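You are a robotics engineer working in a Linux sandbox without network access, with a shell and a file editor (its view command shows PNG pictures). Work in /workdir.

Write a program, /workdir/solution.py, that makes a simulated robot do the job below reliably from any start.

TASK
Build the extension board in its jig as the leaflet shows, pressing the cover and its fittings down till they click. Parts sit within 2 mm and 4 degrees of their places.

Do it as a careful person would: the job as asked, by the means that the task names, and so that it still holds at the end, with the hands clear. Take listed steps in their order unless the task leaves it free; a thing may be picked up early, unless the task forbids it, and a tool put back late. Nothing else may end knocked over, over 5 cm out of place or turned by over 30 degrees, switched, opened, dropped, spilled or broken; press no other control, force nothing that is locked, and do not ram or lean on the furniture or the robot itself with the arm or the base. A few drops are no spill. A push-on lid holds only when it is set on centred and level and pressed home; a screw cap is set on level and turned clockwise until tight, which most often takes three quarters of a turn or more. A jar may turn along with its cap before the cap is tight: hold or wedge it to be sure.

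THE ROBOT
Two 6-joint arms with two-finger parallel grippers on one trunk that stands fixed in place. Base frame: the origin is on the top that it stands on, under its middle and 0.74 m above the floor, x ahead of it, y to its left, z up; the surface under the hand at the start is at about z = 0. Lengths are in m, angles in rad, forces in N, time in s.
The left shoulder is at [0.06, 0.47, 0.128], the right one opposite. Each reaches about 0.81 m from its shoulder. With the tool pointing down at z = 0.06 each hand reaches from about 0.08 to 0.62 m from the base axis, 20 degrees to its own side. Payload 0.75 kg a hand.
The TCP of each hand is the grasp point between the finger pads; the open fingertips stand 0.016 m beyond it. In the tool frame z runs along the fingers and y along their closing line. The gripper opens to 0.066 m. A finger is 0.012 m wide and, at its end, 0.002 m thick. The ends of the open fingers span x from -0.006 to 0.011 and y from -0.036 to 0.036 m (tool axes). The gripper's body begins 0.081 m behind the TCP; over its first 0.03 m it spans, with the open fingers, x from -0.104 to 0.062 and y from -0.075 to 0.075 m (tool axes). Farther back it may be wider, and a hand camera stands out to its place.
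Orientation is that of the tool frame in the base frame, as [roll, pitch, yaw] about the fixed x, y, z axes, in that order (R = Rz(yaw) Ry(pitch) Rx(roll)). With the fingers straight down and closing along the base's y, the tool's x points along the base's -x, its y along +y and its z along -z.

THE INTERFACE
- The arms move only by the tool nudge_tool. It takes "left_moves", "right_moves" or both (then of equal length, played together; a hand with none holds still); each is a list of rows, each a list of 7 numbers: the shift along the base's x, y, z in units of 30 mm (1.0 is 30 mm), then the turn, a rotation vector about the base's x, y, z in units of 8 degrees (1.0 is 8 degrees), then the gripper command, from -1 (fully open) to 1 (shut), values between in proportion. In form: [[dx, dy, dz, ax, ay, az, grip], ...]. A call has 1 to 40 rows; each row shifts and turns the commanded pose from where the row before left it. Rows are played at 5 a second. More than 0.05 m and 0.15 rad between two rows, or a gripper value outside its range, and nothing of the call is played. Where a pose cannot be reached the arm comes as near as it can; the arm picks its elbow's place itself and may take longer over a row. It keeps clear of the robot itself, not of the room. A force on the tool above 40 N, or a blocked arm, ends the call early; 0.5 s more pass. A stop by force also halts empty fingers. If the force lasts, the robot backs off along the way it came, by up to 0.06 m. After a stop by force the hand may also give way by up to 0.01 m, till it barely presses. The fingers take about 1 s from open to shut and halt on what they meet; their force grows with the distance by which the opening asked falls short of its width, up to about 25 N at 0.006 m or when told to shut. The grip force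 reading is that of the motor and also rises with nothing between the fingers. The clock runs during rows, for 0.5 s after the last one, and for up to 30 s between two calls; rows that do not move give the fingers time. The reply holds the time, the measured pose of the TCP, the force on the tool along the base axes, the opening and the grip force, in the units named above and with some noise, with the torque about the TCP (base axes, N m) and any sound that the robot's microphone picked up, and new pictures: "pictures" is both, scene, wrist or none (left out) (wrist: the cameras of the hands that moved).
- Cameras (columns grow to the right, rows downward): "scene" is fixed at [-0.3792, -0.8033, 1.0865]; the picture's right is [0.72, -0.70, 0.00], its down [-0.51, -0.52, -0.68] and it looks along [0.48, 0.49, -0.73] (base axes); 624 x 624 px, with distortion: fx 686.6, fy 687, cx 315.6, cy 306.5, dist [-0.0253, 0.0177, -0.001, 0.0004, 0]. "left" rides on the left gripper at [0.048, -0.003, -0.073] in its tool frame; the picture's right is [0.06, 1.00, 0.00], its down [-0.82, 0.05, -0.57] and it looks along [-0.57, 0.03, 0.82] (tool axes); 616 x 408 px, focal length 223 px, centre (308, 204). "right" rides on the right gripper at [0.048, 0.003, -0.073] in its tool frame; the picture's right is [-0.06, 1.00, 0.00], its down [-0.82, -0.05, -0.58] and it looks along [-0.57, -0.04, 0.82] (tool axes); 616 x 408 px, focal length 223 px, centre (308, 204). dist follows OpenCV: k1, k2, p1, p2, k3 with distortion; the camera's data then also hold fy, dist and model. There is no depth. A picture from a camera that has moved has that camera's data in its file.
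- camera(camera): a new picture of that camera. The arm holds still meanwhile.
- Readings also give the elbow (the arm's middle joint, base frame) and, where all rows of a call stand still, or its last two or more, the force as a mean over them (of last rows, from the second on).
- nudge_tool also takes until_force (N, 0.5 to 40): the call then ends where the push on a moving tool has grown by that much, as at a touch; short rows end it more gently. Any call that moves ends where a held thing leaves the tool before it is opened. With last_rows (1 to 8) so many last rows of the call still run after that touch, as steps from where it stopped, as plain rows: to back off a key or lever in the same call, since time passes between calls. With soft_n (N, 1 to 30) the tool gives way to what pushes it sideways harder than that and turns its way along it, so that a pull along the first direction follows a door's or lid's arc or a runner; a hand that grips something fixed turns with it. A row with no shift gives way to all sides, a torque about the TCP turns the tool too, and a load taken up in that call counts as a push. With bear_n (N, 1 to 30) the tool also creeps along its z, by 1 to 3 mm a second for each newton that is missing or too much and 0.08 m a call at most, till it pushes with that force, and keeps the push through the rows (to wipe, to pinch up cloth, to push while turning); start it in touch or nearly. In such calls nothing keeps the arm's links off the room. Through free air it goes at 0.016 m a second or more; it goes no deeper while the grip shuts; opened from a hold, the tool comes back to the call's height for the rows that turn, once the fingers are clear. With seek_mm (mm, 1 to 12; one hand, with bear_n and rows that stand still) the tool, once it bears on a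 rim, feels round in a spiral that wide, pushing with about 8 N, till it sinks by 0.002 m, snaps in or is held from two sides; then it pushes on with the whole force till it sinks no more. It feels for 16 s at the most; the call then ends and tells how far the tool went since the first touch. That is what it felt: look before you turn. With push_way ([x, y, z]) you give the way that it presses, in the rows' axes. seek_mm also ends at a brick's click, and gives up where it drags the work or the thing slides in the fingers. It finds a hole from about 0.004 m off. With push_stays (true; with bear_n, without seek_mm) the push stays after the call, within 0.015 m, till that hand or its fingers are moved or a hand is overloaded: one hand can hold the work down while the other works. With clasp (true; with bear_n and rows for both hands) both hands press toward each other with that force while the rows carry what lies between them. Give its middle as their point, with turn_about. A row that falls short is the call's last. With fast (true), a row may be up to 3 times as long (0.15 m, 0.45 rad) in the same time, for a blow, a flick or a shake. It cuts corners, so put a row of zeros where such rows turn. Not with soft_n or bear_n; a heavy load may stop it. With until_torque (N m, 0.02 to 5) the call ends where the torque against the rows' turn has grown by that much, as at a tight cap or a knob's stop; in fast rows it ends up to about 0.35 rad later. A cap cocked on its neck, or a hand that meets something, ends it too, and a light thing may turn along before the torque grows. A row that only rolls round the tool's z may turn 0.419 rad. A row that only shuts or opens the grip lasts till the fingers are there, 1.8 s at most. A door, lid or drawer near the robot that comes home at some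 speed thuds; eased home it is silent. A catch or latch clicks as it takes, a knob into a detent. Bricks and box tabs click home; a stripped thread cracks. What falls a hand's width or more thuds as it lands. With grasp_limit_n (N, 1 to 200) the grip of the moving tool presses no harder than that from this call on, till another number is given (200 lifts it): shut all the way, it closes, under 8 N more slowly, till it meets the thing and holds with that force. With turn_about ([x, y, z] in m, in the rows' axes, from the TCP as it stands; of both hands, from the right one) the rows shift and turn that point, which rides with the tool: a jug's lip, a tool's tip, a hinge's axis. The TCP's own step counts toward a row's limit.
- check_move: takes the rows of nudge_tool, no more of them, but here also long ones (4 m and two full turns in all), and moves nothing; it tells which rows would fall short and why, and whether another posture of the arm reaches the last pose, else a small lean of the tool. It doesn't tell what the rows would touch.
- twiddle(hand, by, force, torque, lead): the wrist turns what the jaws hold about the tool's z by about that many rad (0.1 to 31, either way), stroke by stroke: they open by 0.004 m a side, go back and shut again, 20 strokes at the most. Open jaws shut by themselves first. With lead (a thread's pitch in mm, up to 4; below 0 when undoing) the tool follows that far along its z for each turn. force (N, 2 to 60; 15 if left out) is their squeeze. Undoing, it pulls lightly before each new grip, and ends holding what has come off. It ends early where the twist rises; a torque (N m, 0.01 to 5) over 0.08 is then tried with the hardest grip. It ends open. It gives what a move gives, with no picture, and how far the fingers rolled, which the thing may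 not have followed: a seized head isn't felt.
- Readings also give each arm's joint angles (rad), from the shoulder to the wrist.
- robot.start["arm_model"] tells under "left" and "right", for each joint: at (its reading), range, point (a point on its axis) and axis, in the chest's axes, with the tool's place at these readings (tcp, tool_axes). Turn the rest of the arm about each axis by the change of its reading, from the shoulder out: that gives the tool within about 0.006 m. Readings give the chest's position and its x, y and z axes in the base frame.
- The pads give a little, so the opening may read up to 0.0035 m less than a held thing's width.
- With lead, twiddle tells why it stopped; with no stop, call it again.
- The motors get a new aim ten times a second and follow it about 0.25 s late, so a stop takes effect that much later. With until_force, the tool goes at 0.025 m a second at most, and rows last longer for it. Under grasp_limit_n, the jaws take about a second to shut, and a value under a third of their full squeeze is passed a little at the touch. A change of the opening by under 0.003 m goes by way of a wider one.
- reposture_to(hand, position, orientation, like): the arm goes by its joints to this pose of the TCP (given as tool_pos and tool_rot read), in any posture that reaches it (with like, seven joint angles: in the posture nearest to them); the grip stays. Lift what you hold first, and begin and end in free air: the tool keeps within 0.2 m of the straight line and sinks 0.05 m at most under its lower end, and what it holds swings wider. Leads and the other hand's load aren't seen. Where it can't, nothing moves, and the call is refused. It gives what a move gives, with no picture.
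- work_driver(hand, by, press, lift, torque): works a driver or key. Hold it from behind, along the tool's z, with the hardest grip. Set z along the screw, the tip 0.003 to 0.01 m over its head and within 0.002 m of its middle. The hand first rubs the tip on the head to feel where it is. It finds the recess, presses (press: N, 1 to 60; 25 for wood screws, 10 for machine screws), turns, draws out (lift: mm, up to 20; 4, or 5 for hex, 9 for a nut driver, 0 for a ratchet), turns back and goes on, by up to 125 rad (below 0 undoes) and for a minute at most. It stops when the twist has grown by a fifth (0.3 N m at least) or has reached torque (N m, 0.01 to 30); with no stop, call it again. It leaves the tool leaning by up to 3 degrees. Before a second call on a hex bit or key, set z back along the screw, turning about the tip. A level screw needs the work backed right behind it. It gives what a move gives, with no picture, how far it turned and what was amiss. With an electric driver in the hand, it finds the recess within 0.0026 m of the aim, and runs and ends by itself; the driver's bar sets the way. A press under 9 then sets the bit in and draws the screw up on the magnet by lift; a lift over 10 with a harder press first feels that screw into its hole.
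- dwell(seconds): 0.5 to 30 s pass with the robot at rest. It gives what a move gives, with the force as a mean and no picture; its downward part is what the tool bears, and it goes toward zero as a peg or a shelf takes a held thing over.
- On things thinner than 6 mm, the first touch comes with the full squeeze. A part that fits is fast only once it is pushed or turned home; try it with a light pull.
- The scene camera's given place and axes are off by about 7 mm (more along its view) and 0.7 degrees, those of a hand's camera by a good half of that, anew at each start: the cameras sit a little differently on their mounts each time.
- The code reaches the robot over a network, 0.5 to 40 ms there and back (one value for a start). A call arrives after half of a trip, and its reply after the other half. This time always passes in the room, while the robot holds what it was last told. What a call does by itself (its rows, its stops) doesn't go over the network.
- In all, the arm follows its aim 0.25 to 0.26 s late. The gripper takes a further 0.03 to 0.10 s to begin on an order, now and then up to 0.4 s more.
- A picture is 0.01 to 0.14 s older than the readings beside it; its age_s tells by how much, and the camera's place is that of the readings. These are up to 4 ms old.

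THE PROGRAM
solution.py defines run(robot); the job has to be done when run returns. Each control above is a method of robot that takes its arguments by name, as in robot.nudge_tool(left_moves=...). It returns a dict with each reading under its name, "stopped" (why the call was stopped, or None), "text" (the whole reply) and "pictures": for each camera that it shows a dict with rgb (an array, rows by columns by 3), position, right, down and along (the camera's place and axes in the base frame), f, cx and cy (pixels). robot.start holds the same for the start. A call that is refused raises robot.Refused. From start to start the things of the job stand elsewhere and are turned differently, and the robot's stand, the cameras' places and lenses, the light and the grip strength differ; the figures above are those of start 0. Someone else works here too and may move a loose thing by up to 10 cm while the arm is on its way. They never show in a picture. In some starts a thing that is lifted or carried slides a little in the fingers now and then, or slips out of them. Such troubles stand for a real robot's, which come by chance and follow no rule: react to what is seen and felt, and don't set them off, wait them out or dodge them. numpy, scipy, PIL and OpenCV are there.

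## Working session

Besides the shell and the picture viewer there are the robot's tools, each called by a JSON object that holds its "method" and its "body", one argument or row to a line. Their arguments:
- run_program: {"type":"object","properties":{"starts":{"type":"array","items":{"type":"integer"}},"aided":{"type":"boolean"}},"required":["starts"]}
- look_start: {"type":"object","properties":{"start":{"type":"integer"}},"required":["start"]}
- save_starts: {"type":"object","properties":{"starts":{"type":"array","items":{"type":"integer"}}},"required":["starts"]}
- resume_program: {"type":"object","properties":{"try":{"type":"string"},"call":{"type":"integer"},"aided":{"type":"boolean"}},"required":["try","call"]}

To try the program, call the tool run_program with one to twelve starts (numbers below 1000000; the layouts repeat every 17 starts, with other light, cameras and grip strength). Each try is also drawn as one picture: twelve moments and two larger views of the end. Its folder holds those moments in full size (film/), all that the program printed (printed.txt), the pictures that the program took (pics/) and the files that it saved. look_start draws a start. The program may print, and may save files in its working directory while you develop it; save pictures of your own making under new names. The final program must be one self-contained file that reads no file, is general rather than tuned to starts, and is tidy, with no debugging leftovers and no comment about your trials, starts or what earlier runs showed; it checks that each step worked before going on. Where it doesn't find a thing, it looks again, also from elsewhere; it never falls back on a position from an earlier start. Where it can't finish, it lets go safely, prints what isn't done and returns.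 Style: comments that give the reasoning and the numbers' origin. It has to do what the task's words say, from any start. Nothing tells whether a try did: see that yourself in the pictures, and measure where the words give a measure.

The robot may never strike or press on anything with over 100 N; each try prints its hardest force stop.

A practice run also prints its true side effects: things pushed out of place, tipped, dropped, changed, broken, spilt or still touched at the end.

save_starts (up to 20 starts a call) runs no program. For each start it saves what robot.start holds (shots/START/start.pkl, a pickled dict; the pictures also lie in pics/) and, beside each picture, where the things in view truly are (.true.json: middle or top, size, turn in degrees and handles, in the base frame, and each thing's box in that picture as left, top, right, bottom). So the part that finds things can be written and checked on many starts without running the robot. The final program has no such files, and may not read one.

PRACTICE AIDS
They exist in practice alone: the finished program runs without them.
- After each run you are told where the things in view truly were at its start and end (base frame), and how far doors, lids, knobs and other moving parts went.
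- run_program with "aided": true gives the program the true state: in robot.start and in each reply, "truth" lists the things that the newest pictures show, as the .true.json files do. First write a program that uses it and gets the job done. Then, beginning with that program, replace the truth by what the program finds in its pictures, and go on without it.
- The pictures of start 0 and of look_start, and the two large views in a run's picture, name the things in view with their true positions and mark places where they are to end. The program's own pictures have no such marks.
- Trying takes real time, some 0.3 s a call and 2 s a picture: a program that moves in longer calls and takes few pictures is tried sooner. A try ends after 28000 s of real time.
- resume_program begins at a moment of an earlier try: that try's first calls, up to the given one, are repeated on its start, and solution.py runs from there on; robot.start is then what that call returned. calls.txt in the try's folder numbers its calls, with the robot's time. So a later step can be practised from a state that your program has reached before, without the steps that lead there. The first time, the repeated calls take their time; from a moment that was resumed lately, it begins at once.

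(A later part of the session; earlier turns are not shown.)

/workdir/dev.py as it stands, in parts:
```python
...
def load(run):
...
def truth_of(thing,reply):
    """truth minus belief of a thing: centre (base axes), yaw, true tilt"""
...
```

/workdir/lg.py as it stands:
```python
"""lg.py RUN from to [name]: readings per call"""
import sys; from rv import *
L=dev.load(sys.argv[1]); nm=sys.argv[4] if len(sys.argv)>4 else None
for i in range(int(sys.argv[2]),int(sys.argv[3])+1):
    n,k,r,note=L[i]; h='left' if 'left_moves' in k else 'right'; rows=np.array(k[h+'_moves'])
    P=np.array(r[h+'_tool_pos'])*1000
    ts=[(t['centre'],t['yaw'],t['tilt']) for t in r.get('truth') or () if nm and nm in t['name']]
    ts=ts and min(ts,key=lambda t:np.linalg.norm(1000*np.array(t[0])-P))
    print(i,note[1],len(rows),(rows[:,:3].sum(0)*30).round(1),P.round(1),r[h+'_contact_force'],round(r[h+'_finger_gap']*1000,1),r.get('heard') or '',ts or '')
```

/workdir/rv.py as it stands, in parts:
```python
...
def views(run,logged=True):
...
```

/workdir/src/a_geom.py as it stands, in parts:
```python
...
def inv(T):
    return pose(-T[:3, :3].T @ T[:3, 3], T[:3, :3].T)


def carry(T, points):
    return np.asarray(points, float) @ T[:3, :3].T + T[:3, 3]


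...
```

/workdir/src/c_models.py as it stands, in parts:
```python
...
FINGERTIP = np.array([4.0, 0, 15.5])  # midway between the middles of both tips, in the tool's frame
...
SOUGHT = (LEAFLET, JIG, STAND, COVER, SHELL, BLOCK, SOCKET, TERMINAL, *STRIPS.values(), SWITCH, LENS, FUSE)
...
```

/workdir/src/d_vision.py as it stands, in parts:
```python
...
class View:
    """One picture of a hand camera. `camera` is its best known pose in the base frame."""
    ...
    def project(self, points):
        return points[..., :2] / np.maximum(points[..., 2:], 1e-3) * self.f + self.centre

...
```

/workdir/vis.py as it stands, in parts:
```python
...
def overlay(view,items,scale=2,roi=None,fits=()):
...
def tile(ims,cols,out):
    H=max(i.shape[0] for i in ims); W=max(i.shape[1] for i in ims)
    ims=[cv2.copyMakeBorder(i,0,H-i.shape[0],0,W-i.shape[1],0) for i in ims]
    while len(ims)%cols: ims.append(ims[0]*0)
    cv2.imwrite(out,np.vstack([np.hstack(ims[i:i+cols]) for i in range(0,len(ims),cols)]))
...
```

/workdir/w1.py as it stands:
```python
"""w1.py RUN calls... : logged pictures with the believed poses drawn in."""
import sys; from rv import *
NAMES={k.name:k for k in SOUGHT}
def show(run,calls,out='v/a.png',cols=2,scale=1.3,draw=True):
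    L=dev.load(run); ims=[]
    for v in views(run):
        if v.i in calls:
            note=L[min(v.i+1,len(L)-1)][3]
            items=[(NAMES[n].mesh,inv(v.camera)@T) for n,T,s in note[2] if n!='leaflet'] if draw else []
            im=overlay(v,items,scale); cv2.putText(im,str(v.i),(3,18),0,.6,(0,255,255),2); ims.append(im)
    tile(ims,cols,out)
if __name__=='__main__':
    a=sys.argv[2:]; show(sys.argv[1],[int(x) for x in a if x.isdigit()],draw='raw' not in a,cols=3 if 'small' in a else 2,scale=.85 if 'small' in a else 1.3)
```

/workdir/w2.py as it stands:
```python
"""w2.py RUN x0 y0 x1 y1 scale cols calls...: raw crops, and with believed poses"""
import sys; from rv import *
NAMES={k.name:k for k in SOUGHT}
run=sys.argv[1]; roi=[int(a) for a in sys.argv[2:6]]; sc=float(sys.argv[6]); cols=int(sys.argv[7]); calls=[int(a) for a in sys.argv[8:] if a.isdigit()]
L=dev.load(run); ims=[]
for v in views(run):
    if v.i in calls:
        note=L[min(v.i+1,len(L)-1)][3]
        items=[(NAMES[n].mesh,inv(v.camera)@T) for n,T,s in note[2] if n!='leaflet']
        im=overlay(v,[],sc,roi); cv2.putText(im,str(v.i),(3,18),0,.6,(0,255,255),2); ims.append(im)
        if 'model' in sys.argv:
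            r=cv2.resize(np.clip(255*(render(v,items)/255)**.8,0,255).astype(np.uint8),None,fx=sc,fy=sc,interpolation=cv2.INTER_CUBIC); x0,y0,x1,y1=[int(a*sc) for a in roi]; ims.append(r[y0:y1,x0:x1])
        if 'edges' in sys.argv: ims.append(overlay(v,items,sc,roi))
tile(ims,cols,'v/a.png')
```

```bash
cd /workdir && export OMP_NUM_THREADS=1 OPENBLAS_NUM_THREADS=1; head -c 9000 runs/021_start20/trace.txt | cut -c1-190 | sed -n 1,110p
```

```text
0 == survey 0.00
0 reject leaflet 0 0.65 0.19 380 3.70 [506.2 38.5 0.0]
0 reject leaflet 0 0.54 0.05 450 1.13 [281.8 215.1 0.0]
0 reject leaflet 0 0.52 0.05 450 1.00 [285.2 184.0 0.0]
0 fit jig 0 0.89 0.57 450 3.87 [295.2 35.5 0.0]
0 new jig 0 1.51 [295.2 35.0 -0.5]
0 fit cover 0 0.82 0.60 450 5.23 [416.8 -19.1 0.0]
0 new cover 0 1.47 [418.4 -19.2 -0.7]
0 fit shell 0 0.91 0.71 450 2.66 [340.3 353.2 0.0]
0 new shell 0 1.67 [339.7 352.0 0.2]
0 fit small parts stand 0 0.75 0.62 142 7.33 [411.6 394.5 0.0]
0 new small parts stand 0 1.41 [411.7 396.1 -2.6]
0 fit switch 0 0.62 0.49 65 0.35 [408.6 228.3 0.0]
0 new switch 0 1.16 [409.2 229.8 -0.5]
0 fit pilot lens 0 0.88 0.45 27 2.34 [415.2 327.5 0.0]
0 new pilot lens 0 1.38 [415.5 328.6 -0.4]
0 reject fuse holder 0 0.26 0.20 57 1.49 [290.6 -163.4 0.0]
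2 reject leaflet 0 0.50 0.05 157 0.65 [421.9 -610.0 0.0]
2 fit leaflet 0 0.50 0.51 207 7.35 [560.5 164.2 0.0]
2 new leaflet 0 1.06 [534.3 165.0 7.2]
2 fit jig 0 0.69 0.53 450 5.69 [300.3 40.2 0.0]
2 fit strip stand 0 0.79 0.46 450 9.76 [332.5 -269.8 0.0]
2 new strip stand 0 1.30 [332.5 -274.6 -4.5]
2 reject cover 0 0.21 0.55 289 8.51 [416.7 -30.2 0.0]
2 reject shell 0 0.30 0.07 250 0.01 [593.6 -332.0 0.0]
2 fit socket 0 0.75 0.55 104 1.05 [321.2 -441.9 0.0]
2 new socket 0 1.35 [318.7 -434.4 5.7]
2 fit socket 0 0.67 0.50 98 0.95 [355.9 -516.4 0.0]
2 new socket 0 1.22 [355.2 -517.4 0.4]
2 fit socket 0 0.63 0.51 66 0.44 [592.0 -249.7 0.0]
2 new socket 0 1.19 [580.8 -245.5 6.1]
2 fit socket 0 0.51 0.45 42 0.41 [581.1 -334.8 0.0]
2 new socket 0 1.01 [573.3 -335.5 3.3]
2 fit red strip 0 0.30 0.23 217 3.40 [326.3 -273.6 5.0]
2 new red strip 0 0.58 [327.9 -274.6 4.6]
2 reject black strip 0 0.32 0.02 193 0.27 [166.0 -458.6 0.0]
2 reject black strip 0 0.28 0.07 233 1.03 [154.7 -383.1 0.0]
2 fit switch 0 0.31 0.58 58 0.94 [409.9 225.3 0.0]
2 reject switch 0 0.29 0.11 87 0.07 [151.9 -411.4 0.0]
2 reject fuse holder 0 0.93 0.12 44 0.80 [155.5 -401.5 0.0]
2 reject fuse holder 0 0.62 0.13 44 0.84 [157.0 -425.7 0.0]
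2 reject fuse holder 0 0.55 0.13 45 0.87 [156.5 -451.3 0.0]
7 reject leaflet 0 0.68 0.00 0 7.35 [670.8 162.2 0.0]
7 reject jig 0 0.86 0.30 450 7.65 [302.6 22.5 0.0]
7 fit shell 0 0.89 0.64 450 6.20 [344.1 351.8 0.0]
8 fit jig 0 0.77 0.47 450 7.26 [304.3 23.2 0.0]
8 fit cover 0 0.76 0.51 166 7.90 [412.3 -30.7 0.0]
8 fit switch 0 0.76 0.47 142 1.72 [408.2 225.9 0.0]
10 reject leaflet 0 0.53 0.00 0 7.35 [685.4 154.1 0.0]
10 reject jig 0 0.55 0.32 450 9.60 [303.7 23.0 0.0]
10 fit strip stand 0 0.74 0.45 450 19.32 [327.4 -274.6 0.0]
10 reject red strip 0 0.25 0.18 353 6.79 [324.0 -274.8 5.0]
10 lost red strip 0.25 1.00 [327.2 -276.5 5.0]
10 reject red strip 0 0.26 0.17 350 3.24 [324.1 -275.4 5.0]
10 fit green strip 0 0.45 0.37 297 6.33 [360.0 -279.8 5.0]
10 new green strip 0 0.86 [362.4 -281.1 1.8]
11 fit jig 0 0.54 0.53 382 9.24 [303.4 22.3 0.0]
11 reject socket 0 0.25 0.12 57 0.30 [400.2 148.0 0.0]
11 fit switch 0 0.29 0.63 45 2.31 [410.7 225.3 0.0]
12 fit strip stand 0 0.36 0.44 288 26.87 [332.3 -275.7 0.0]
12 fit socket 0 0.61 0.37 48 0.36 [320.2 -442.2 0.0]
12 fit socket 0 0.60 0.60 61 2.00 [357.5 -528.6 0.0]
12 reject switch 0 0.29 0.15 72 0.02 [666.9 -568.1 0.0]
12 reject fuse holder 0 0.82 0.29 30 1.59 [658.8 -566.5 0.0]
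13 reg 0.53 228 [1.1 4.1 2.9 0.1 0.1 0.1]
13 fit strip stand 0 0.59 0.60 238 36.06 [327.1 -276.2 0.0]
13 reject shell 0 0.34 0.06 450 0.22 [348.0 -517.7 0.0]
13 reject shell 0 0.29 0.07 450 0.06 [363.3 -541.4 0.0]
13 fit socket 0 0.66 0.80 104 1.97 [317.9 -443.4 0.0]
14 reg 0.59 102 [-0.7 -2.6 -1.5 -0.3 -0.1 0.1]
14 fit terminal block 0 0.44 0.38 96 3.71 [129.8 165.9 0.0]
14 new terminal block 0 0.86 [129.8 167.6 -1.2]
14 reject red strip 0 0.27 0.18 271 2.97 [123.5 -248.6 0.0]
14 fit black strip 0 0.56 0.46 273 7.67 [123.0 -243.6 0.0]
14 new black strip 0 1.07 [125.3 -244.2 -1.2]
14 fit fuse holder 0 0.68 0.70 35 4.14 [175.2 254.1 0.0]
14 new fuse holder 0 1.43 [179.7 265.2 -4.6]
16 fit shell 0 0.86 0.66 439 9.69 [339.0 349.5 0.0]
16 fit switch 0 0.28 0.60 36 2.37 [403.8 225.2 0.0]
16 fit pilot lens 0 0.56 0.57 9 4.03 [409.0 330.9 0.0]
17 reg 0.51 249 [-0.3 -2.0 1.9 0.2 -0.2 -0.1]
17 fit shell 0 0.84 0.71 423 14.41 [337.4 349.0 0.0]
17 reject shell 0 0.45 0.13 376 0.27 [597.1 318.3 0.0]
17 reject shell 0 0.45 0.10 450 0.15 [625.2 318.9 0.0]
17 reject shell 0 0.32 0.08 450 0.04 [668.5 315.2 0.0]
17 fit small parts stand 0 0.81 0.67 98 13.93 [410.6 389.1 0.0]
17 reject socket 0 0.37 0.14 97 0.02 [651.2 329.2 0.0]
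17 reject socket 0 0.32 0.15 83 0.05 [625.2 333.6 0.0]
17 reject fuse holder 0 0.69 0.21 36 1.28 [169.7 509.9 0.0]
17 reject fuse holder 0 0.64 0.26 30 1.42 [170.6 434.5 0.0]
18 reg 0.56 131 [-0.2 0.5 -0.1 0.0 0.0 0.0]
18 fit leaflet 0 0.79 0.35 298 13.34 [530.6 130.1 0.0]
18 fit cover 0 0.75 0.45 205 10.31 [406.7 -27.4 0.0]
18 fit shell 0 0.89 0.70 450 16.23 [337.8 349.6 0.0]
18 fit switch 0 0.54 0.51 40 2.30 [403.3 227.2 0.0]
18 fit pilot lens 0 0.62 0.39 27 6.05 [413.0 322.6 0.0]
18 fit fuse holder 0 0.93 0.60 31 7.50 [178.2 262.8 0.0]
20 reg 0.52 154 [1.0 0.4 -0.7 -0.2 -0.1 -0.1]
20 fit leaflet 0 0.80 0.43 142 18.51 [531.5 124.2 0.0]
20 fit terminal block 0 0.54 0.48 57 7.31 [128.8 167.1 0.0]
22 reg 0.58 83 [-0.4 1.2 -0.8 0.3 0.1 0.0]
22 fit strip stand 0 0.70 0.44 266 43.17 [327.9 -279.6 0.0]
22 reject shell 0 0.59 0.14 445 0.43 [580.1 -51.6 0.0]
22 reject shell 0 0.49 0.10 450 0.38 [625.2 -52.8 0.0]
22 reject shell 0 0.48 0.09 450 0.19 [654.1 -52.1 0.0]
22 fit socket 0 0.67 0.56 132 1.53 [586.1 -252.4 0.0]
22 fit socket 0 0.65 0.74 125 2.10 [578.4 -345.3 0.0]
22 reject socket 0 0.51 0.17 80 0.09 [572.1 -79.7 0.0]
22 reject socket 0 0.41 0.13 101 0.04 [598.1 -79.1 0.0]
22 reject socket 0 0.41 0.11 107 0.05 [628.3 -80.7 0.0]
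```

```bash
cd /workdir && export OMP_NUM_THREADS=1 OPENBLAS_NUM_THREADS=1; python lg.py 021_start20 26 50 shell | cut -c1-220
```

```text
26 explore 31 [-165.5  158.5   -0.6] [274.4 -80.5 225.2] [3.6, 4.6, 0.7] 14.1  ([0.333, 0.354, 0.011], -88.0, 0)
27 explore 21 [  27.7 -398.4  -32.3] [ 300.7 -478.8  202.5] [6.4, 1.6, 2.5] 14.1  ([0.333, 0.354, 0.011], -88.0, 0)
28 explore 17 [103.7  -9.7  33.2] [382.  474.3 228.9] [-5.2, 0.5, -3.3] 14.1  ([0.333, 0.354, 0.011], -88.0, 0)
29 explore 38 [  85.8 -108.7    1.7] [469.1 366.6 230.2] [-8.9, 2.3, -3.2] 14.1  ([0.333, 0.354, 0.011], -88.0, 0)
30 explore 38 [-220.9  219.2   -5.2] [250.8 582.9 231. ] [4.0, 1.7, 2.6] 14.1  ([0.333, 0.354, 0.011], -88.0, 0)
31 hover 31 [  81.9 -174.6  -96.9] [331.3 411.1 135.5] [1.1, -0.5, 2.4] 66.0  ([0.333, 0.354, 0.011], -88.0, 0)
32 close 13 [  1.8 -59.1 -90.1] [333.5 351.5  44.7] [0.9, 1.9, 3.9] 66.0  ([0.339, 0.437, 0.011], -89.0, 0)
33 descend 8 [ 0.9  2.2 -3.8] [333.4 352.1  41.4] [0.8, -1.0, 2.0] 66.0  ([0.339, 0.437, 0.011], -89.0, 0)
34 descend 6 [ 0.  0. -6.] [334.1 352.   35.2] [1.4, -0.7, 3.8] 66.0  ([0.339, 0.437, 0.011], -89.0, 0)
35 descend 6 [ 0.   0.  -6.2] [334.3 351.7  29.1] [0.6, -0.8, 2.9] 66.0  ([0.339, 0.437, 0.011], -89.0, 0)
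36 descend 6 [ 0.   0.  -6.1] [334.9 352.   28.1] [-0.8, 0.6, 11.1] 65.7  ([0.34, 0.437, 0.011], -89.0, 0)
37 recover 6 [ 6.6 -2.3 60.3] [336.4 350.8  75.6] [0.4, 0.7, -3.2] 66.0  ([0.34, 0.437, 0.011], -89.0, 0)
38 recover 1 [0. 0. 0.] [336.5 350.7  75.8] [0.5, 0.7, -3.7] 66.0  ([0.34, 0.437, 0.011], -89.0, 0)
39 hover 6 [-5.3 59.8 59.8] [330.4 410.4 136.2] [-0.1, -1.8, -3.4] 66.0  ([0.34, 0.437, 0.011], -89.0, 0)
40 close 14 [  7.3 -59.8 -98.4] [342.9 351.8  44. ] [-0.8, 0.9, 2.1] 66.0  ([0.34, 0.437, 0.011], -89.0, 0)
41 descend 8 [ 1.   2.3 -3.6] [343.1 350.7  41. ] [0.1, -0.3, 2.4] 66.0  ([0.34, 0.437, 0.011], -89.0, 0)
42 descend 8 [-0.1  0.8  0.2] [342.5 351.7  42. ] [0.8, -1.6, 3.0] 66.0  ([0.34, 0.437, 0.011], -89.0, 0)
43 descend 6 [-0.  0. -6.] [342.4 352.2  34.9] [0.2, -1.3, 3.3] 66.0  ([0.34, 0.437, 0.011], -89.0, 0)
44 descend 6 [ 0.  -0.  -7.1] [341.8 352.5  27.5] [-0.5, -1.7, 2.8] 66.0  ([0.34, 0.437, 0.011], -89.0, 0)
45 descend 6 [ 0.   0.  -7.4] [343.  353.2  20.1] [0.4, -0.9, 3.4] 66.0  ([0.34, 0.437, 0.011], -89.0, 0)
46 descend 3 [ 0. -0. -2.] [342.9 353.   18.8] [-0.3, -0.2, 2.8] 66.0  ([0.34, 0.437, 0.011], -89.0, 0)
47 descend 2 [ 0.   0.  -0.7] [342.1 353.5  17.7] [2.2, -0.4, 3.2] 66.0  ([0.34, 0.437, 0.011], -89.0, 0)
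48 descend 7 [0. 0. 0.] [341.9 353.2  17.6] [0.3, -0.6, 3.8] 57.0  ([0.339, 0.437, 0.011], -89.0, 0)
49 lift 6 [ 4.8 -1.  42.8] [341.2 353.2  52. ] [0.2, -0.3, -5.8] 57.0  ([0.339, 0.437, 0.045], -89.0, 0)
50 carry 18 [ -45.4 -328.6    8.4] [300.2  27.1  61.1] [-5.4, 10.5, -1.8] 57.0  ([0.296, 0.107, 0.054], -90.0, 1)
```

```bash
cd /workdir && export OMP_NUM_THREADS=1 OPENBLAS_NUM_THREADS=1; grep -E "^(3[1-9]|4[0-9]|5[0-9]) " runs/021_start20/trace.txt | cut -c1-190 | head -70; python w1.py 021_start20 31 32 38 39 40 48 small
```

```text
31 fit shell 0 0.97 0.69 450 31.10 [338.8 348.8 0.0]
31 fit small parts stand 0 0.86 0.55 185 21.37 [410.9 390.7 0.0]
31 reject socket 0 0.37 0.13 91 0.00 [647.0 331.9 0.0]
31 reject socket 0 0.26 0.06 114 0.02 [621.8 337.1 0.0]
31 reject red strip 0 0.30 0.06 213 0.93 [411.9 275.0 0.0]
31 fit pilot lens 0 0.74 0.52 29 8.88 [412.0 323.3 0.0]
31 reject fuse holder 0 0.87 0.10 63 0.76 [178.9 432.0 0.0]
31 reject fuse holder 0 0.71 0.10 61 0.81 [181.4 457.6 0.0]
31 plan shell left -0.22 66 [339.1 348.7 0.0] [-4.0 0.0 -18.5 0.0 0.0 0.0] [299.9 20.8 10.0]
32 reject shell 0 0.42 0.33 450 30.80 [346.7 362.2 0.0]
32 fit small parts stand 0 0.84 0.54 274 30.34 [411.2 391.6 0.0]
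32 reject red strip 0 0.39 0.07 191 0.92 [401.5 268.9 0.0]
32 reject red strip 0 0.28 0.05 216 0.73 [412.1 181.8 0.0]
32 fit switch 0 0.72 0.43 105 0.98 [406.0 224.5 0.0]
32 plan shell left -0.22 66 [339.1 348.7 0.0] [-4.0 0.0 -18.5 0.0 0.0 0.0] [300.0 20.8 10.0]
33 home [-0.1 -0.5 -0.2] 0.09
36 EV setback shell descend the fingers do not get down beside the shell
36 == shell 181.30
38 reject shell 0 0.39 0.39 450 30.70 [347.0 348.8 0.0]
38 reject red strip 0 0.31 0.04 284 0.70 [392.1 269.6 0.0]
38 plan shell left 0.78 66 [339.1 348.7 0.0] [-4.0 0.0 -18.5 0.0 0.0 0.0] [300.0 20.8 10.0]
39 fit shell 0 0.55 0.41 450 28.23 [345.5 346.5 0.0]
39 reject socket 0 0.37 0.13 94 0.01 [652.8 329.5 0.0]
39 reject socket 0 0.29 0.06 123 0.07 [627.3 333.2 0.0]
39 reject red strip 0 0.31 0.07 224 1.12 [410.9 269.7 0.0]
39 reject fuse holder 0 0.89 0.09 64 0.71 [179.3 433.4 0.0]
39 reject fuse holder 0 0.77 0.11 72 0.91 [180.2 457.0 0.0]
39 plan shell left 0.24 66 [348.8 348.8 0.0] [-4.0 0.0 -18.5 0.0 0.0 0.0] [300.0 20.8 10.0]
40 reject red strip 0 0.35 0.05 284 0.91 [401.0 269.0 0.0]
40 reject red strip 0 0.28 0.06 211 0.84 [412.8 182.4 0.0]
40 plan shell left 0.24 66 [348.8 348.8 0.0] [-4.0 0.0 -18.5 0.0 0.0 0.0] [300.0 20.8 10.0]
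41 home [-0.1 1.2 0.2] 0.20
42 home [0.4 0.2 -0.8] 0.20
48 grasp 57.00 [1.3 -1.0 0.7 0.0 -0.2 0.1] 0.00
48 hand 0.26 0.26 450 [0.2 0.1 -0.3 -0.3 -0.1 -0.2] [4.9 -0.1 -0.6 -1.1 0.6 -0.2] 57.00
48 truth [-8.9 86.8 0.3 0.8 0.0 0.4]
49 hand 0.27 0.27 450 [-0.1 0.0 -0.1 -0.0 0.2 0.0] [3.7 -0.0 -0.6 -0.3 0.9 0.0] 57.00
49 truth [-8.2 86.6 -0.0 0.8 0.0 0.7]
50 hand 0.29 0.28 450 [-0.1 -0.0 0.0 -0.3 0.2 0.1] [-0.3 -0.2 -0.3 -0.8 0.8 -0.0] 57.00
50 truth [-1.4 86.4 -0.2 0.7 1.0 0.5]
50 reg 0.69 212 [0.5 0.4 -0.4 0.1 -0.1 0.0]
51 hand 0.29 0.28 450 [0.0 -0.1 0.0 -0.2 0.1 0.0] [-4.5 -0.2 -0.2 -0.6 0.6 -0.1] 57.00
51 truth [-0.3 85.9 -0.3 0.8 1.0 0.2]
51 reg 0.66 255 [-0.2 0.3 -0.4 0.0 -0.0 0.1]
52 home [-0.8 -0.4 0.9] 0.08
53 home [0.7 0.7 -0.6] 0.09
54 home [0.6 -0.8 1.5] 0.07
55 home [-0.2 -0.3 0.6] 0.08
55 over [-0.3 0.2 10.9 0.1 -0.0 0.1]
59 in [-1.0 0.6 2.4 0.2 -0.2 -0.0] ()
```

View /workdir/v/a.png

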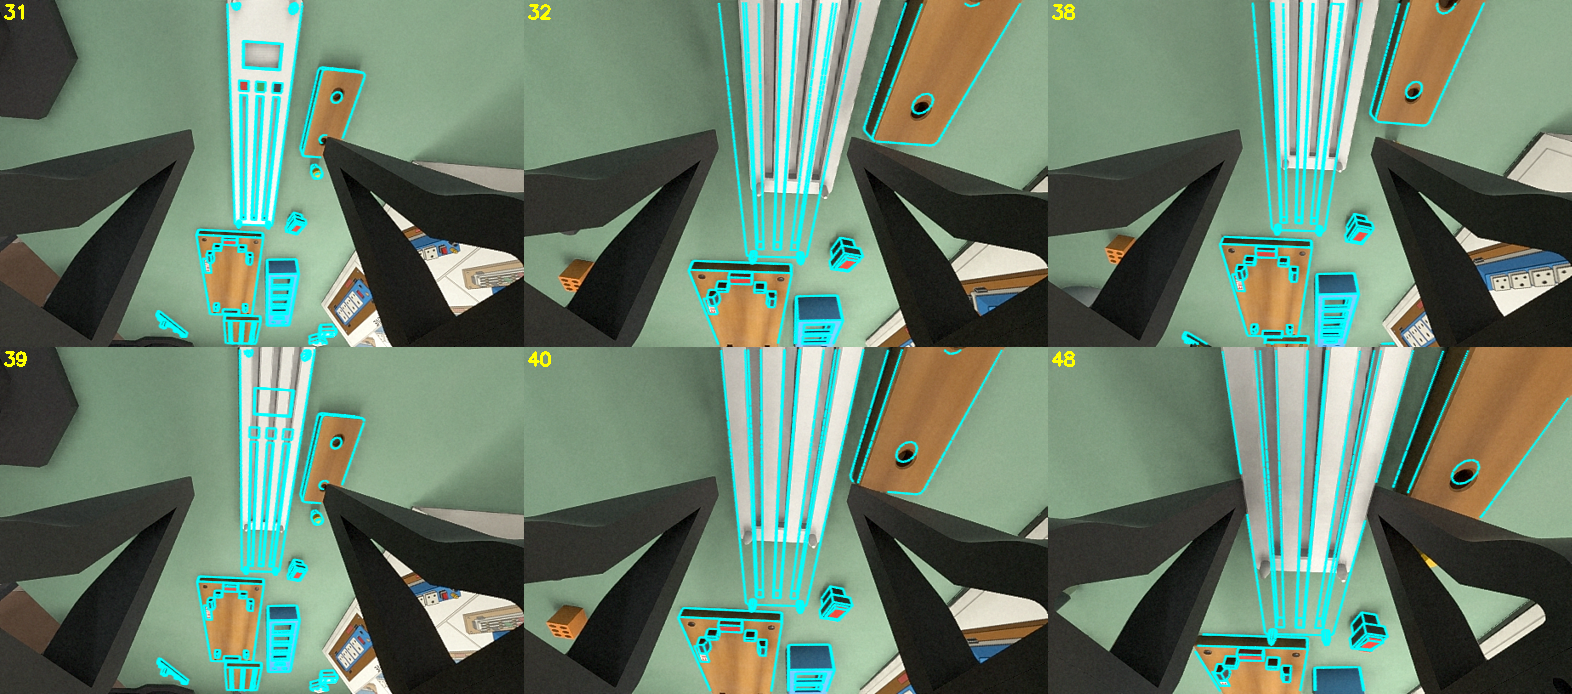

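```bash
cd /workdir && export OMP_NUM_THREADS=1 OPENBLAS_NUM_THREADS=1; grep -E "EV|==|plan|shell" runs/021_start18/trace.txt | grep -v reject | cut -c1-170 | sed -n 1,50p; echo; grep -n "terminal" runs/021_start19/trace.txt | cut -c1-170 | head -30
```

```text
0 == survey 0.00
7 fit shell 0 0.85 0.78 450 4.05 [233.4 231.7 0.0]
7 new shell 0 1.68 [231.4 228.5 -1.1]
13 fit shell 0 0.67 0.73 450 7.42 [231.7 225.9 0.0]
16 == shell 68.70
16 plan shell left 0.85 66 [231.7 224.8 0.0] [-4.0 0.0 -18.5 0.0 0.0 0.0] [303.1 -27.2 10.0]
17 fit shell 0 0.95 0.81 450 13.62 [231.5 225.7 0.0]
17 plan shell left -0.15 66 [231.8 225.4 0.0] [-4.0 0.0 -18.5 0.0 0.0 0.0] [303.0 -27.6 10.0]
18 fit shell 0 0.56 0.59 450 3.82 [164.1 150.9 0.0]
18 lost to overlap shell [231.8 225.4 0.0]
18 new shell 0 1.21 [164.2 150.5 0.1]
18 EV setback shell close the shell is not where it was
18 == shell 75.70
20 fit shell 0 0.94 0.69 450 8.82 [164.2 151.4 0.0]
20 plan shell left 0.84 66 [164.3 150.8 0.0] [-4.0 0.0 -18.5 0.0 0.0 0.0] [302.8 -27.5 10.0]
21 fit shell 0 0.95 0.79 450 14.81 [163.0 151.1 0.0]
21 plan shell left -0.16 66 [163.7 150.7 0.0] [-4.0 0.0 -18.5 0.0 0.0 0.0] [302.6 -27.9 10.0]
22 fit shell 0 0.91 0.59 450 16.30 [163.9 150.2 0.0]
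22 plan shell left -0.16 66 [163.0 149.4 0.0] [-4.0 0.0 -18.5 0.0 0.0 0.0] [302.6 -27.8 10.0]
31 EV setback shell carry the left arm was stopped in row 14 (left hand): the held thing left the tool; the commanded pose is now the measured one
31 == shell 103.00
33 EV adrift [1.6 16.1 -16.2 -3.8 5.6 0.9]
34 fit shell 0 0.88 0.62 450 1.00 [235.7 22.1 0.0]
34 fit shell 2 0.88 0.68 239 10.52 [239.8 26.5 22.0]
34 fit shell 3 0.48 0.63 159 8.00 [268.7 58.6 39.0]
34 new shell 2 1.56 [235.0 24.4 15.8]
34 EV setback shell open the shell cannot be taken where it lies
34 == shell 107.30
36 fit shell 2 0.89 0.65 240 20.54 [239.2 26.8 22.0]
36 EV setback shell recover the shell cannot be taken where it lies
36 == shell 111.10
38 fit shell 2 0.88 0.68 242 31.17 [239.0 27.3 22.0]
38 EV setback shell recover the shell cannot be taken where it lies
38 == shell 115.30
40 fit shell 2 0.87 0.69 243 42.00 [238.0 27.9 22.0]
40 EV setback shell recover the shell cannot be taken where it lies
40 == shell 119.10
42 fit shell 2 0.89 0.83 147 52.00 [237.4 24.5 22.0]
42 EV setback shell recover the shell cannot be taken where it lies
42 == shell 123.20
44 fit shell 2 0.88 0.83 162 62.51 [237.2 27.7 22.0]
44 EV setback shell recover the shell cannot be taken where it lies
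44 == shell 127.20
46 fit shell 2 0.88 0.83 157 72.87 [236.0 24.8 22.0]
46 EV setback shell recover the shell cannot be taken where it lies
46 == shell 131.10
48 fit shell 2 0.87 0.82 200 84.51 [237.5 27.8 22.0]
48 EV setback shell recover the shell cannot be taken where it lies
48 == shell 135.10
50 fit shell 2 0.89 0.83 232 97.12 [238.1 27.2 22.0]

50:7 fit terminal block 0 0.43 0.45 77 3.97 [206.4 77.8 0.0]
51:7 new terminal block 0 0.94 [206.6 79.0 -2.7]
68:9 fit terminal block 0 0.55 0.47 100 8.68 [201.6 76.3 0.0]
128:21 fit terminal block 0 0.60 0.38 151 13.30 [200.5 75.6 0.0]
142:27 reject terminal block 0 0.33 0.36 65 16.19 [200.8 74.7 0.0]
283:115 == terminal block 188.80
284:115 plan terminal block left 1.16 30 [199.4 77.8 0.0] [0.0 -4.0 -25.0 0.0 0.0 90.0] [299.6 113.7 14.6]
287:117 reject terminal block 0 0.80 0.28 161 16.91 [200.0 77.2 0.0]
288:117 EV setback terminal block hover the terminal block is not where it was
289:117 == terminal block 331.10
292:119 reject terminal block 0 0.79 0.27 147 3.33 [200.0 77.6 0.0]
298:120 fit terminal block 0 0.60 0.31 95 3.06 [200.1 77.0 0.0]
299:120 new terminal block 0 0.96 [200.2 77.8 0.2]
300:120 plan terminal block left 1.16 30 [200.1 77.8 0.0] [-0.0 4.0 -25.0 0.0 0.0 -90.0] [298.0 112.1 14.0]
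303:121 reject terminal block 0 0.80 0.27 157 6.44 [200.0 77.2 0.0]
304:121 EV setback terminal block hover the terminal block is not where it was
305:121 == terminal block 345.30
308:123 reject terminal block 0 0.77 0.26 147 3.13 [200.0 77.5 0.0]
313:124 fit terminal block 0 0.55 0.37 89 3.46 [199.8 76.7 0.0]
314:124 new terminal block 0 0.96 [200.5 77.6 0.2]
315:124 plan terminal block left 1.16 30 [200.5 77.5 0.0] [-0.0 4.0 -25.0 0.0 0.0 -90.0] [298.8 112.6 14.0]
318:125 reject terminal block 0 0.82 0.28 161 7.01 [199.9 77.1 0.0]
319:125 EV setback terminal block hover the terminal block is not where it was
320:125 == terminal block 356.50
323:127 reject terminal block 0 0.80 0.27 149 3.27 [200.0 77.6 0.0]
328:128 fit terminal block 0 0.54 0.37 88 3.51 [199.9 77.4 0.0]
329:128 new terminal block 0 0.97 [200.6 78.0 0.3]
330:128 plan terminal block left 1.16 30 [200.6 77.8 0.0] [-0.0 4.0 -25.0 0.0 0.0 -90.0] [298.7 112.7 14.0]
333:129 reject terminal block 0 0.80 0.27 161 6.94 [200.2 77.2 0.0]
334:129 EV setback terminal block hover the terminal block is not where it was
```

```bash
cd /workdir && export OMP_NUM_THREADS=1 OPENBLAS_NUM_THREADS=1; python lg.py 021_start18 29 36 shell | cut -c1-200;  python w1.py 021_start18 34 42 raw; cp v/a.png v/b.png; python w2.py 021_start19 230 60 400 200 4 3 117 121 model edges; cat vis.py
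```

```text
29 lift 6 [ 3.1 -6.1 44.2] [161.7 149.4  51.3] [-0.1, -0.1, -5.3] 57.3  ([0.163, 0.155, 0.045], -117.0, 0)
30 carry 15 [ 139.6 -176.2    9.9] [291.9 -21.7  59.2] [6.0, -13.9, -0.3] 0.0  ([0.232, 0.03, 0.02], -90.0, 19)
31 carry 4 [0. 0. 0.] [290.4 -21.6  59.5] [6.8, -13.9, -1.0] 0.0  ([0.232, 0.03, 0.02], -90.0, 19)
32 open 2 [0. 0. 0.] [290.2 -21.8  59. ] [7.1, -14.4, -0.6] 5.9  ([0.232, 0.03, 0.02], -90.0, 19)
33 open 3 [ 0.4 -1.5 25.7] [289.4 -20.2  79.4] [1.2, -1.3, -4.0] 5.9  ([0.232, 0.03, 0.02], -90.0, 19)
34 open 7 [-13.7  18.1 118. ] [279.   -8.5 200.2] [0.8, -0.4, -5.3] 65.5  ([0.232, 0.03, 0.02], -90.0, 19)
35 recover 3 [-4.2  9.2 10.6] [274.9  -0.5 212.6] [1.7, -4.3, -1.7] 65.5  ([0.232, 0.03, 0.02], -90.0, 19)
36 recover 1 [0. 0. 0.] [274.8  -0.3 212.8] [1.3, -3.3, -2.5] 65.5  ([0.232, 0.03, 0.02], -90.0, 19)
import sys; sys.path.insert(0,'/workdir/src')
sys.path.insert(0,"/workdir"); from d_vision import *
import dev
np.set_printoptions(precision=2,suppress=True,linewidth=200)
def campose(p): 
    R=np.array([p['right'],p['down'],p['along']]).T
    return pose(np.array(p['position'])*1000,Rotation.from_matrix(R).as_matrix())
def overlay(view,items,scale=2,roi=None,fits=()):
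    im=cv2.resize(np.clip(255*(view.rgb/255)**0.8,0,255).astype(np.uint8)[...,::-1],None,fx=scale,fy=scale,interpolation=cv2.INTER_CUBIC)
    for f in fits:
        if not f.count: continue
        e=f.edges; mv,_=e.offsets(f.T); miss,w=e.nearest(mv,0.6)
        for uv,ww in zip(view.project(carry(f.T,e.X)),w):
            cv2.circle(im,tuple(np.round(((uv+.5)*scale-.5)*16).astype(int)),16,(0,255,255) if ww>0.1 else (255,0,255),-1,cv2.LINE_AA,4)
    for m,T in items:
        X,uv,n,_,_=view.edge_points(m,T,1.5)
        if not len(X): continue
        d=np.maximum(view.cast(items,uv+.1*n)[1],view.cast(items,uv-.1*n)[1])
        for p in uv[d>carry(T,X)[:,2]-.3]:
            cv2.circle(im,tuple(np.round(((p+.5)*scale-.5)*16).astype(int)),8,(255,255,0),-1,cv2.LINE_AA,4)
    if roi is not None:
        x0,y0,x1,y1=[int(a*scale) for a in roi]; im=im[max(y0,0):y1,max(x0,0):x1]
    return im
def render(view,scene):
    uv=np.stack(np.meshgrid(np.arange(view.size[0]),np.arange(view.size[1])),-1).reshape(-1,2).astype(float)
    return view.cast(scene,uv)[0].reshape(view.size[1],view.size[0],3)[...,::-1].astype(np.uint8)
def tile(ims,cols,out):
    H=max(i.shape[0] for i in ims); W=max(i.shape[1] for i in ims)
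    ims=[cv2.copyMakeBorder(i,0,H-i.shape[0],0,W-i.shape[1],0) for i in ims]
    while len(ims)%cols: ims.append(ims[0]*0)
    cv2.imwrite(out,np.vstack([np.hstack(ims[i:i+cols]) for i in range(0,len(ims),cols)]))
def rectify(view,T,z,x0,x1,y0,y1,k=6,grid=10):
    xs=np.arange(x0,x1,1/k); ys=np.arange(y1,y0,-1/k)
    g=np.stack(np.meshgrid(xs,ys),-1); g=np.concatenate([g,np.full(g.shape[:2]+(1,),z)],-1)
    im=np.clip(255*(np.clip(view.sample(view.project(carry(T,g))),0,255)/255)**.8,0,255).astype(np.uint8)[...,::-1].copy()
    for x in range(int(np.ceil(x0/grid))*grid,int(x1),grid):
        c=int(round((x-x0)*k)); im[::3,c]=(0,255,255); cv2.putText(im,str(x),(c+1,10),0,.35,(0,255,255))
    for y in range(int(np.ceil(y0/grid))*grid,int(y1),grid):
        c=int(round((y1-y)*k)); im[min(c,len(im)-1),::3]=(0,255,255); cv2.putText(im,str(y),(1,c-1),0,.35,(0,255,255))
    return im
```

View /workdir/v/b.png

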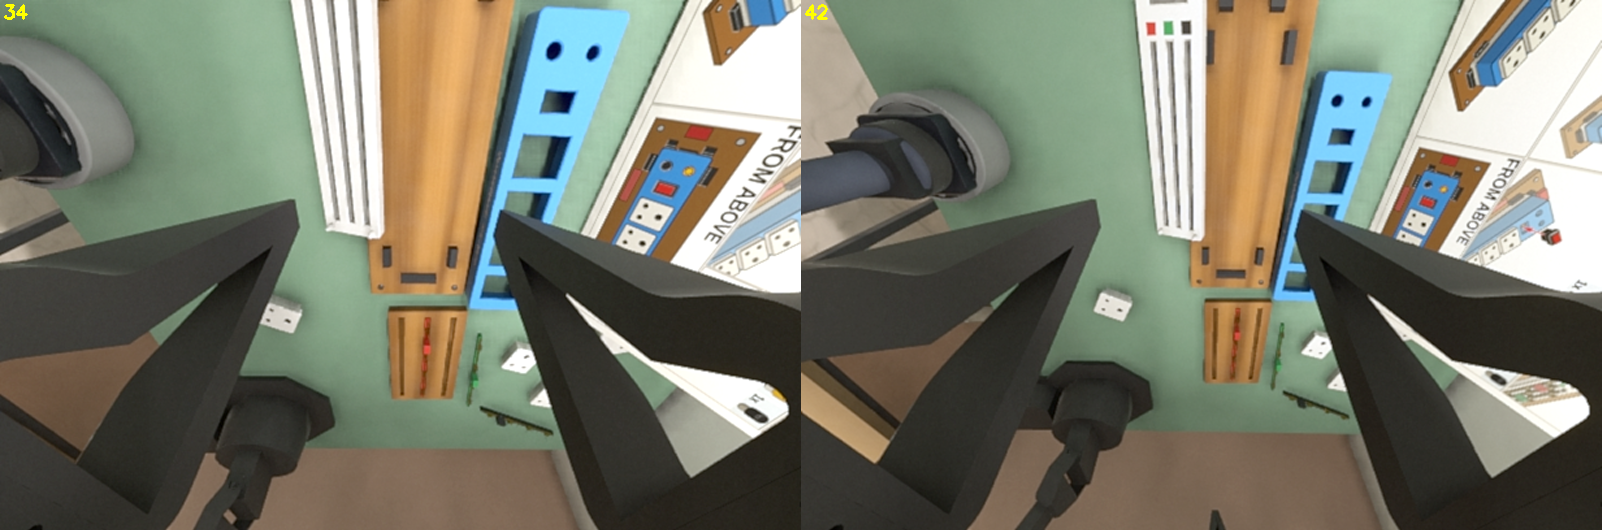

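View /workdir/v/a.png

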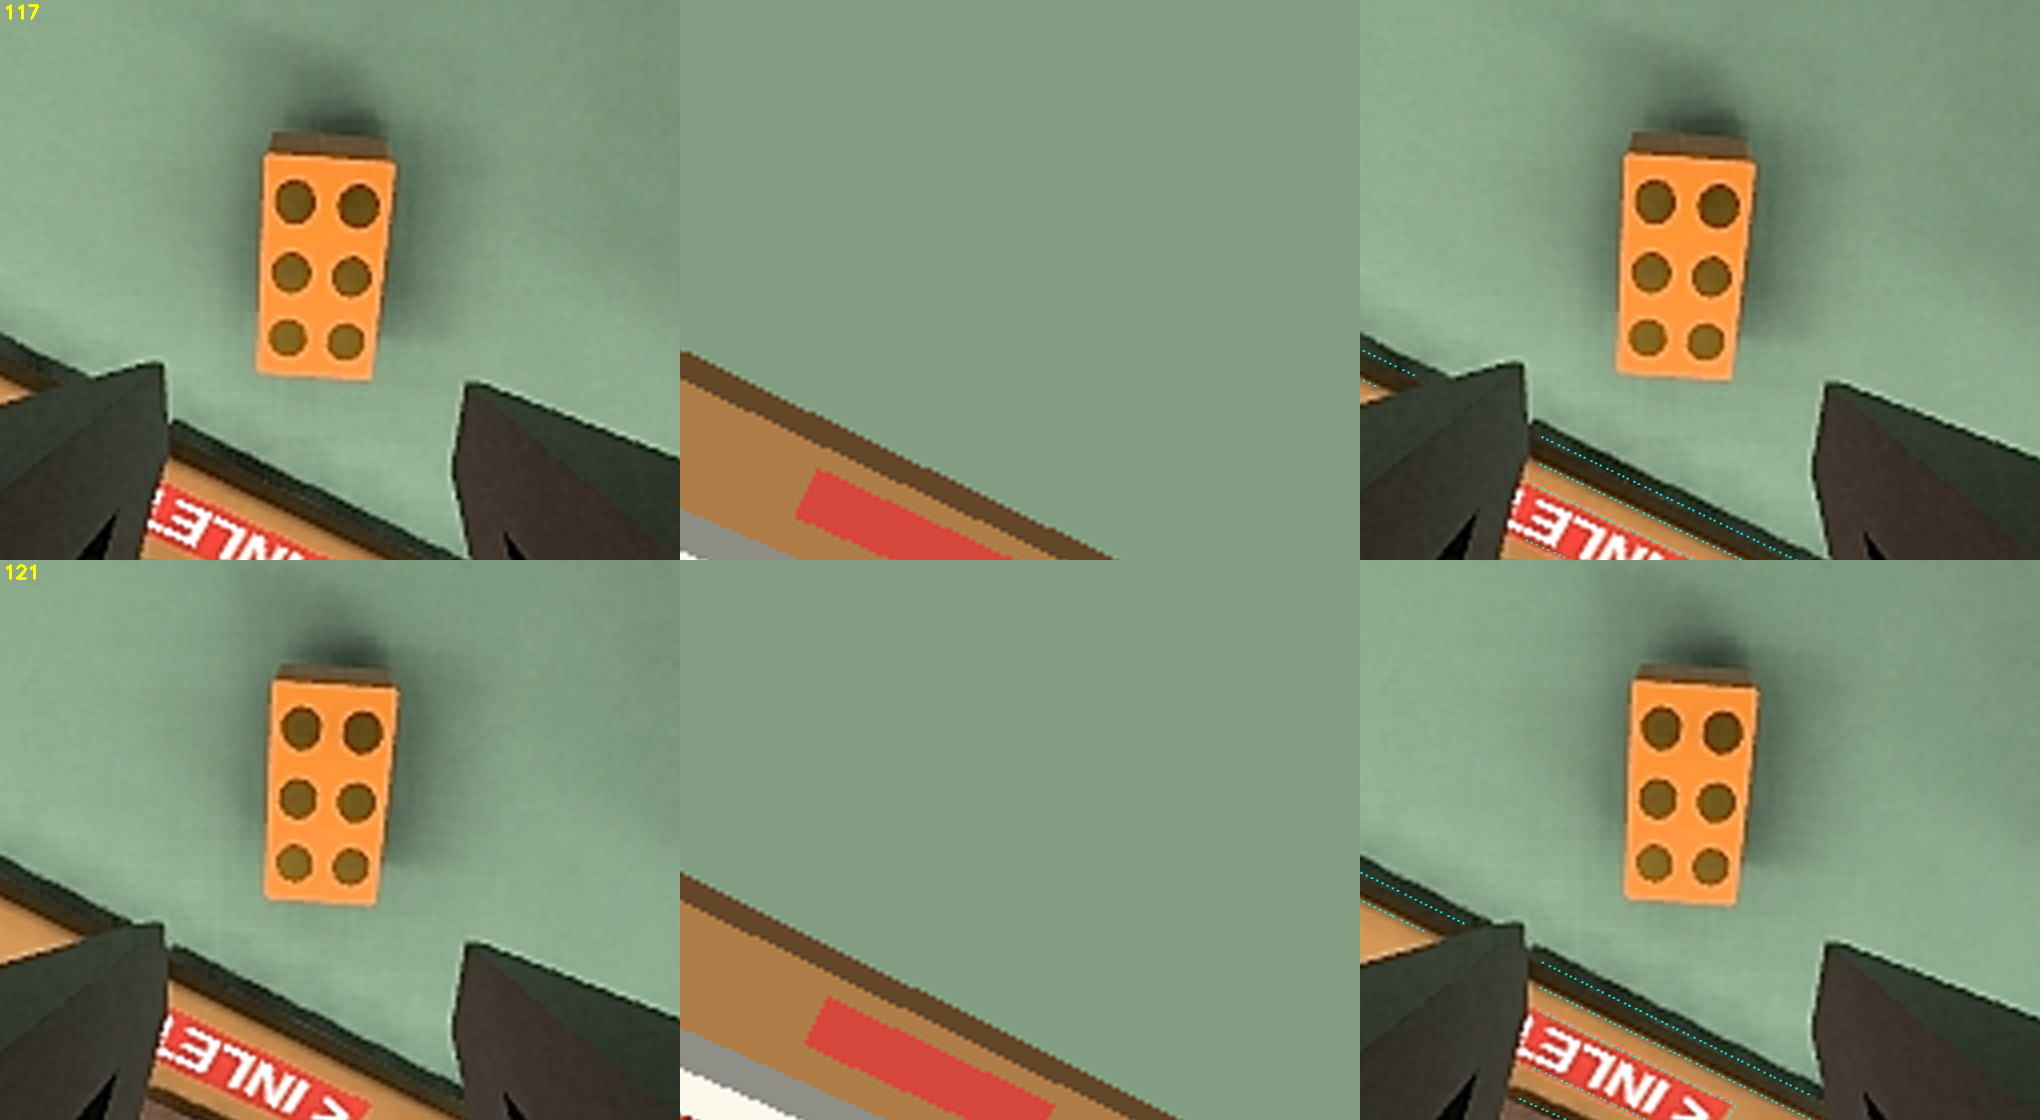

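```bash
cd /workdir && export OMP_NUM_THREADS=1 OPENBLAS_NUM_THREADS=1; cat > mkset.py <<'E'
"""collect close views of each kind from the logged runs"""
import sys,glob,pickle; from rv import *
NAMES={k.name:k for k in SOUGHT}; out=[]
for run in sorted(glob.glob('runs/0[12]*')):
    run=run[5:]
    if int(run[:3])<int(sys.argv[1]): continue
    try: L=dev.load(run)
    except Exception as e: print(run,e); continue
    n=0
    try:
      for v in views(run):
        if not v.note or v.i+1>=len(L): continue
        kind,phase=v.note[:2]; nxt=L[v.i+1][3]
        if kind not in NAMES or phase not in('hover','close','descend','lift','carry','near','verify'): continue
        k=NAMES[kind]; tip=carry(v.arm.tool,FINGERTIP)
        c=[(np.linalg.norm(carry(T,k.grip_at)[:2]-tip[:2]),j) for j,(nm,T,s) in enumerate(nxt[2]) if nm==kind]
        if not c or min(c)[0]>(30 if k.radius<100 else 90): continue
        j=min(c)[1]; T=nxt[2][j][1]
        class Th: pass
        th=Th(); th.kind=k; th.T=T; tr=dev.truth_of(th,v.reply)
        out.append(dict(run=run,i=v.i,kind=kind,phase=phase,png=v.reply['pictures'][v.arm.hand]['png'],f=v.f,centre=v.centre,camera=v.camera,hidden=np.packbits(v.hidden),T=T,truth=tr,tool=v.arm.tool,gap=v.arm.gap,
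             others=[(nm,TT) for jj,(nm,TT,s) in enumerate(nxt[2]) if jj!=j and nm!='leaflet'])); n+=1
    except Exception as e: print(run,'err',repr(e))
pickle.dump(out,open('closeset.pkl','wb'))
import collections; print(collections.Counter((o['kind']) for o in out))
E
python mkset.py 14; cat > cs.py <<'E'
import pickle; from rv import *
NAMES={k.name:k for k in SOUGHT}
SET=pickle.load(open('closeset.pkl','rb'))
def view_of(o):
    v=View(dict(rgb=cv2.imdecode(o['png'],1),f=o['f'],cx=o['centre'][0]+.5,cy=o['centre'][1]+.5),o['camera'])
    v.hidden=np.unpackbits(o['hidden'])[:408*616].reshape(408,616)>0; return v
def others_of(o,v): return [(NAMES[n].mesh,inv(v.camera)@T) for n,T in o['others']]
def good(o,d=3,t=2.5): return o['truth'] is not None and abs(o['truth'][2])<d and np.hypot(*o['truth'][:2])<9 and abs(o['truth'][3])<5 and o['truth'][4]<t+o['truth'][5]
def crop(v,mesh,T,scale,items=None,pad=8,most=None):
    uv=v.project(carry(T,mesh.corners)); lo=np.maximum(uv.min(0)-pad,0); hi=np.minimum(uv.max(0)+pad,v.size)
    return overlay(v,items or [],scale,[lo[0],lo[1],hi[0],hi[1]])
E
python - <<'E'
from cs import *
import collections
print(collections.Counter((o['kind'],o['phase']) for o in SET if good(o) and 'strip' in o['kind']))
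ims=[]
for kind in('red strip','green strip','black strip'):
    os_=[o for o in SET if o['kind']==kind and o['phase']=='lift' and good(o)]
    for o in os_[-2:]:
        v=view_of(o); im=overlay(v,[],2.6,[258,0,358,330]); cv2.putText(im,o['run'][-7:]+' %d'%o['i'],(3,18),0,.5,(0,255,255),1); ims.append(im)
tile(ims,6,'v/a.png')
E
```

```text
014_start5 not enough values to unpack (expected 4, got 3)
015_start5 not enough values to unpack (expected 4, got 3)
016_start5 not enough values to unpack (expected 4, got 3)
018_start20 too many values to unpack (expected 4)
018_start5 too many values to unpack (expected 4)
019_start20 too many values to unpack (expected 4)
020_start20 [Errno 2] No such file or directory: '/workdir/runs/020_start20/log.pkl'
Counter({'green strip': 181, 'socket': 106, 'shell': 59, 'red strip': 57, 'black strip': 26, 'fuse holder': 25, 'switch': 17, 'cover': 12, 'terminal block': 7, 'pilot lens': 7})
Counter({('green strip', 'near'): 40, ('green strip', 'hover'): 35, ('green strip', 'close'): 20, ('green strip', 'descend'): 14, ('green strip', 'lift'): 13, ('green strip', 'carry'): 12, ('red strip', 'hover'): 5, ('red strip', 'close'): 5, ('red strip', 'near'): 4, ('black strip', 'hover'): 4, ('black strip', 'close'): 4, ('black strip', 'descend'): 4, ('red strip', 'descend'): 3, ('red strip', 'lift'): 3, ('red strip', 'carry'): 3, ('black strip', 'lift'): 3, ('red strip', 'verify'): 2, ('black strip', 'carry'): 2, ('black strip', 'near'): 2, ('black strip', 'verify'): 2, ('green strip', 'verify'): 1})
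```

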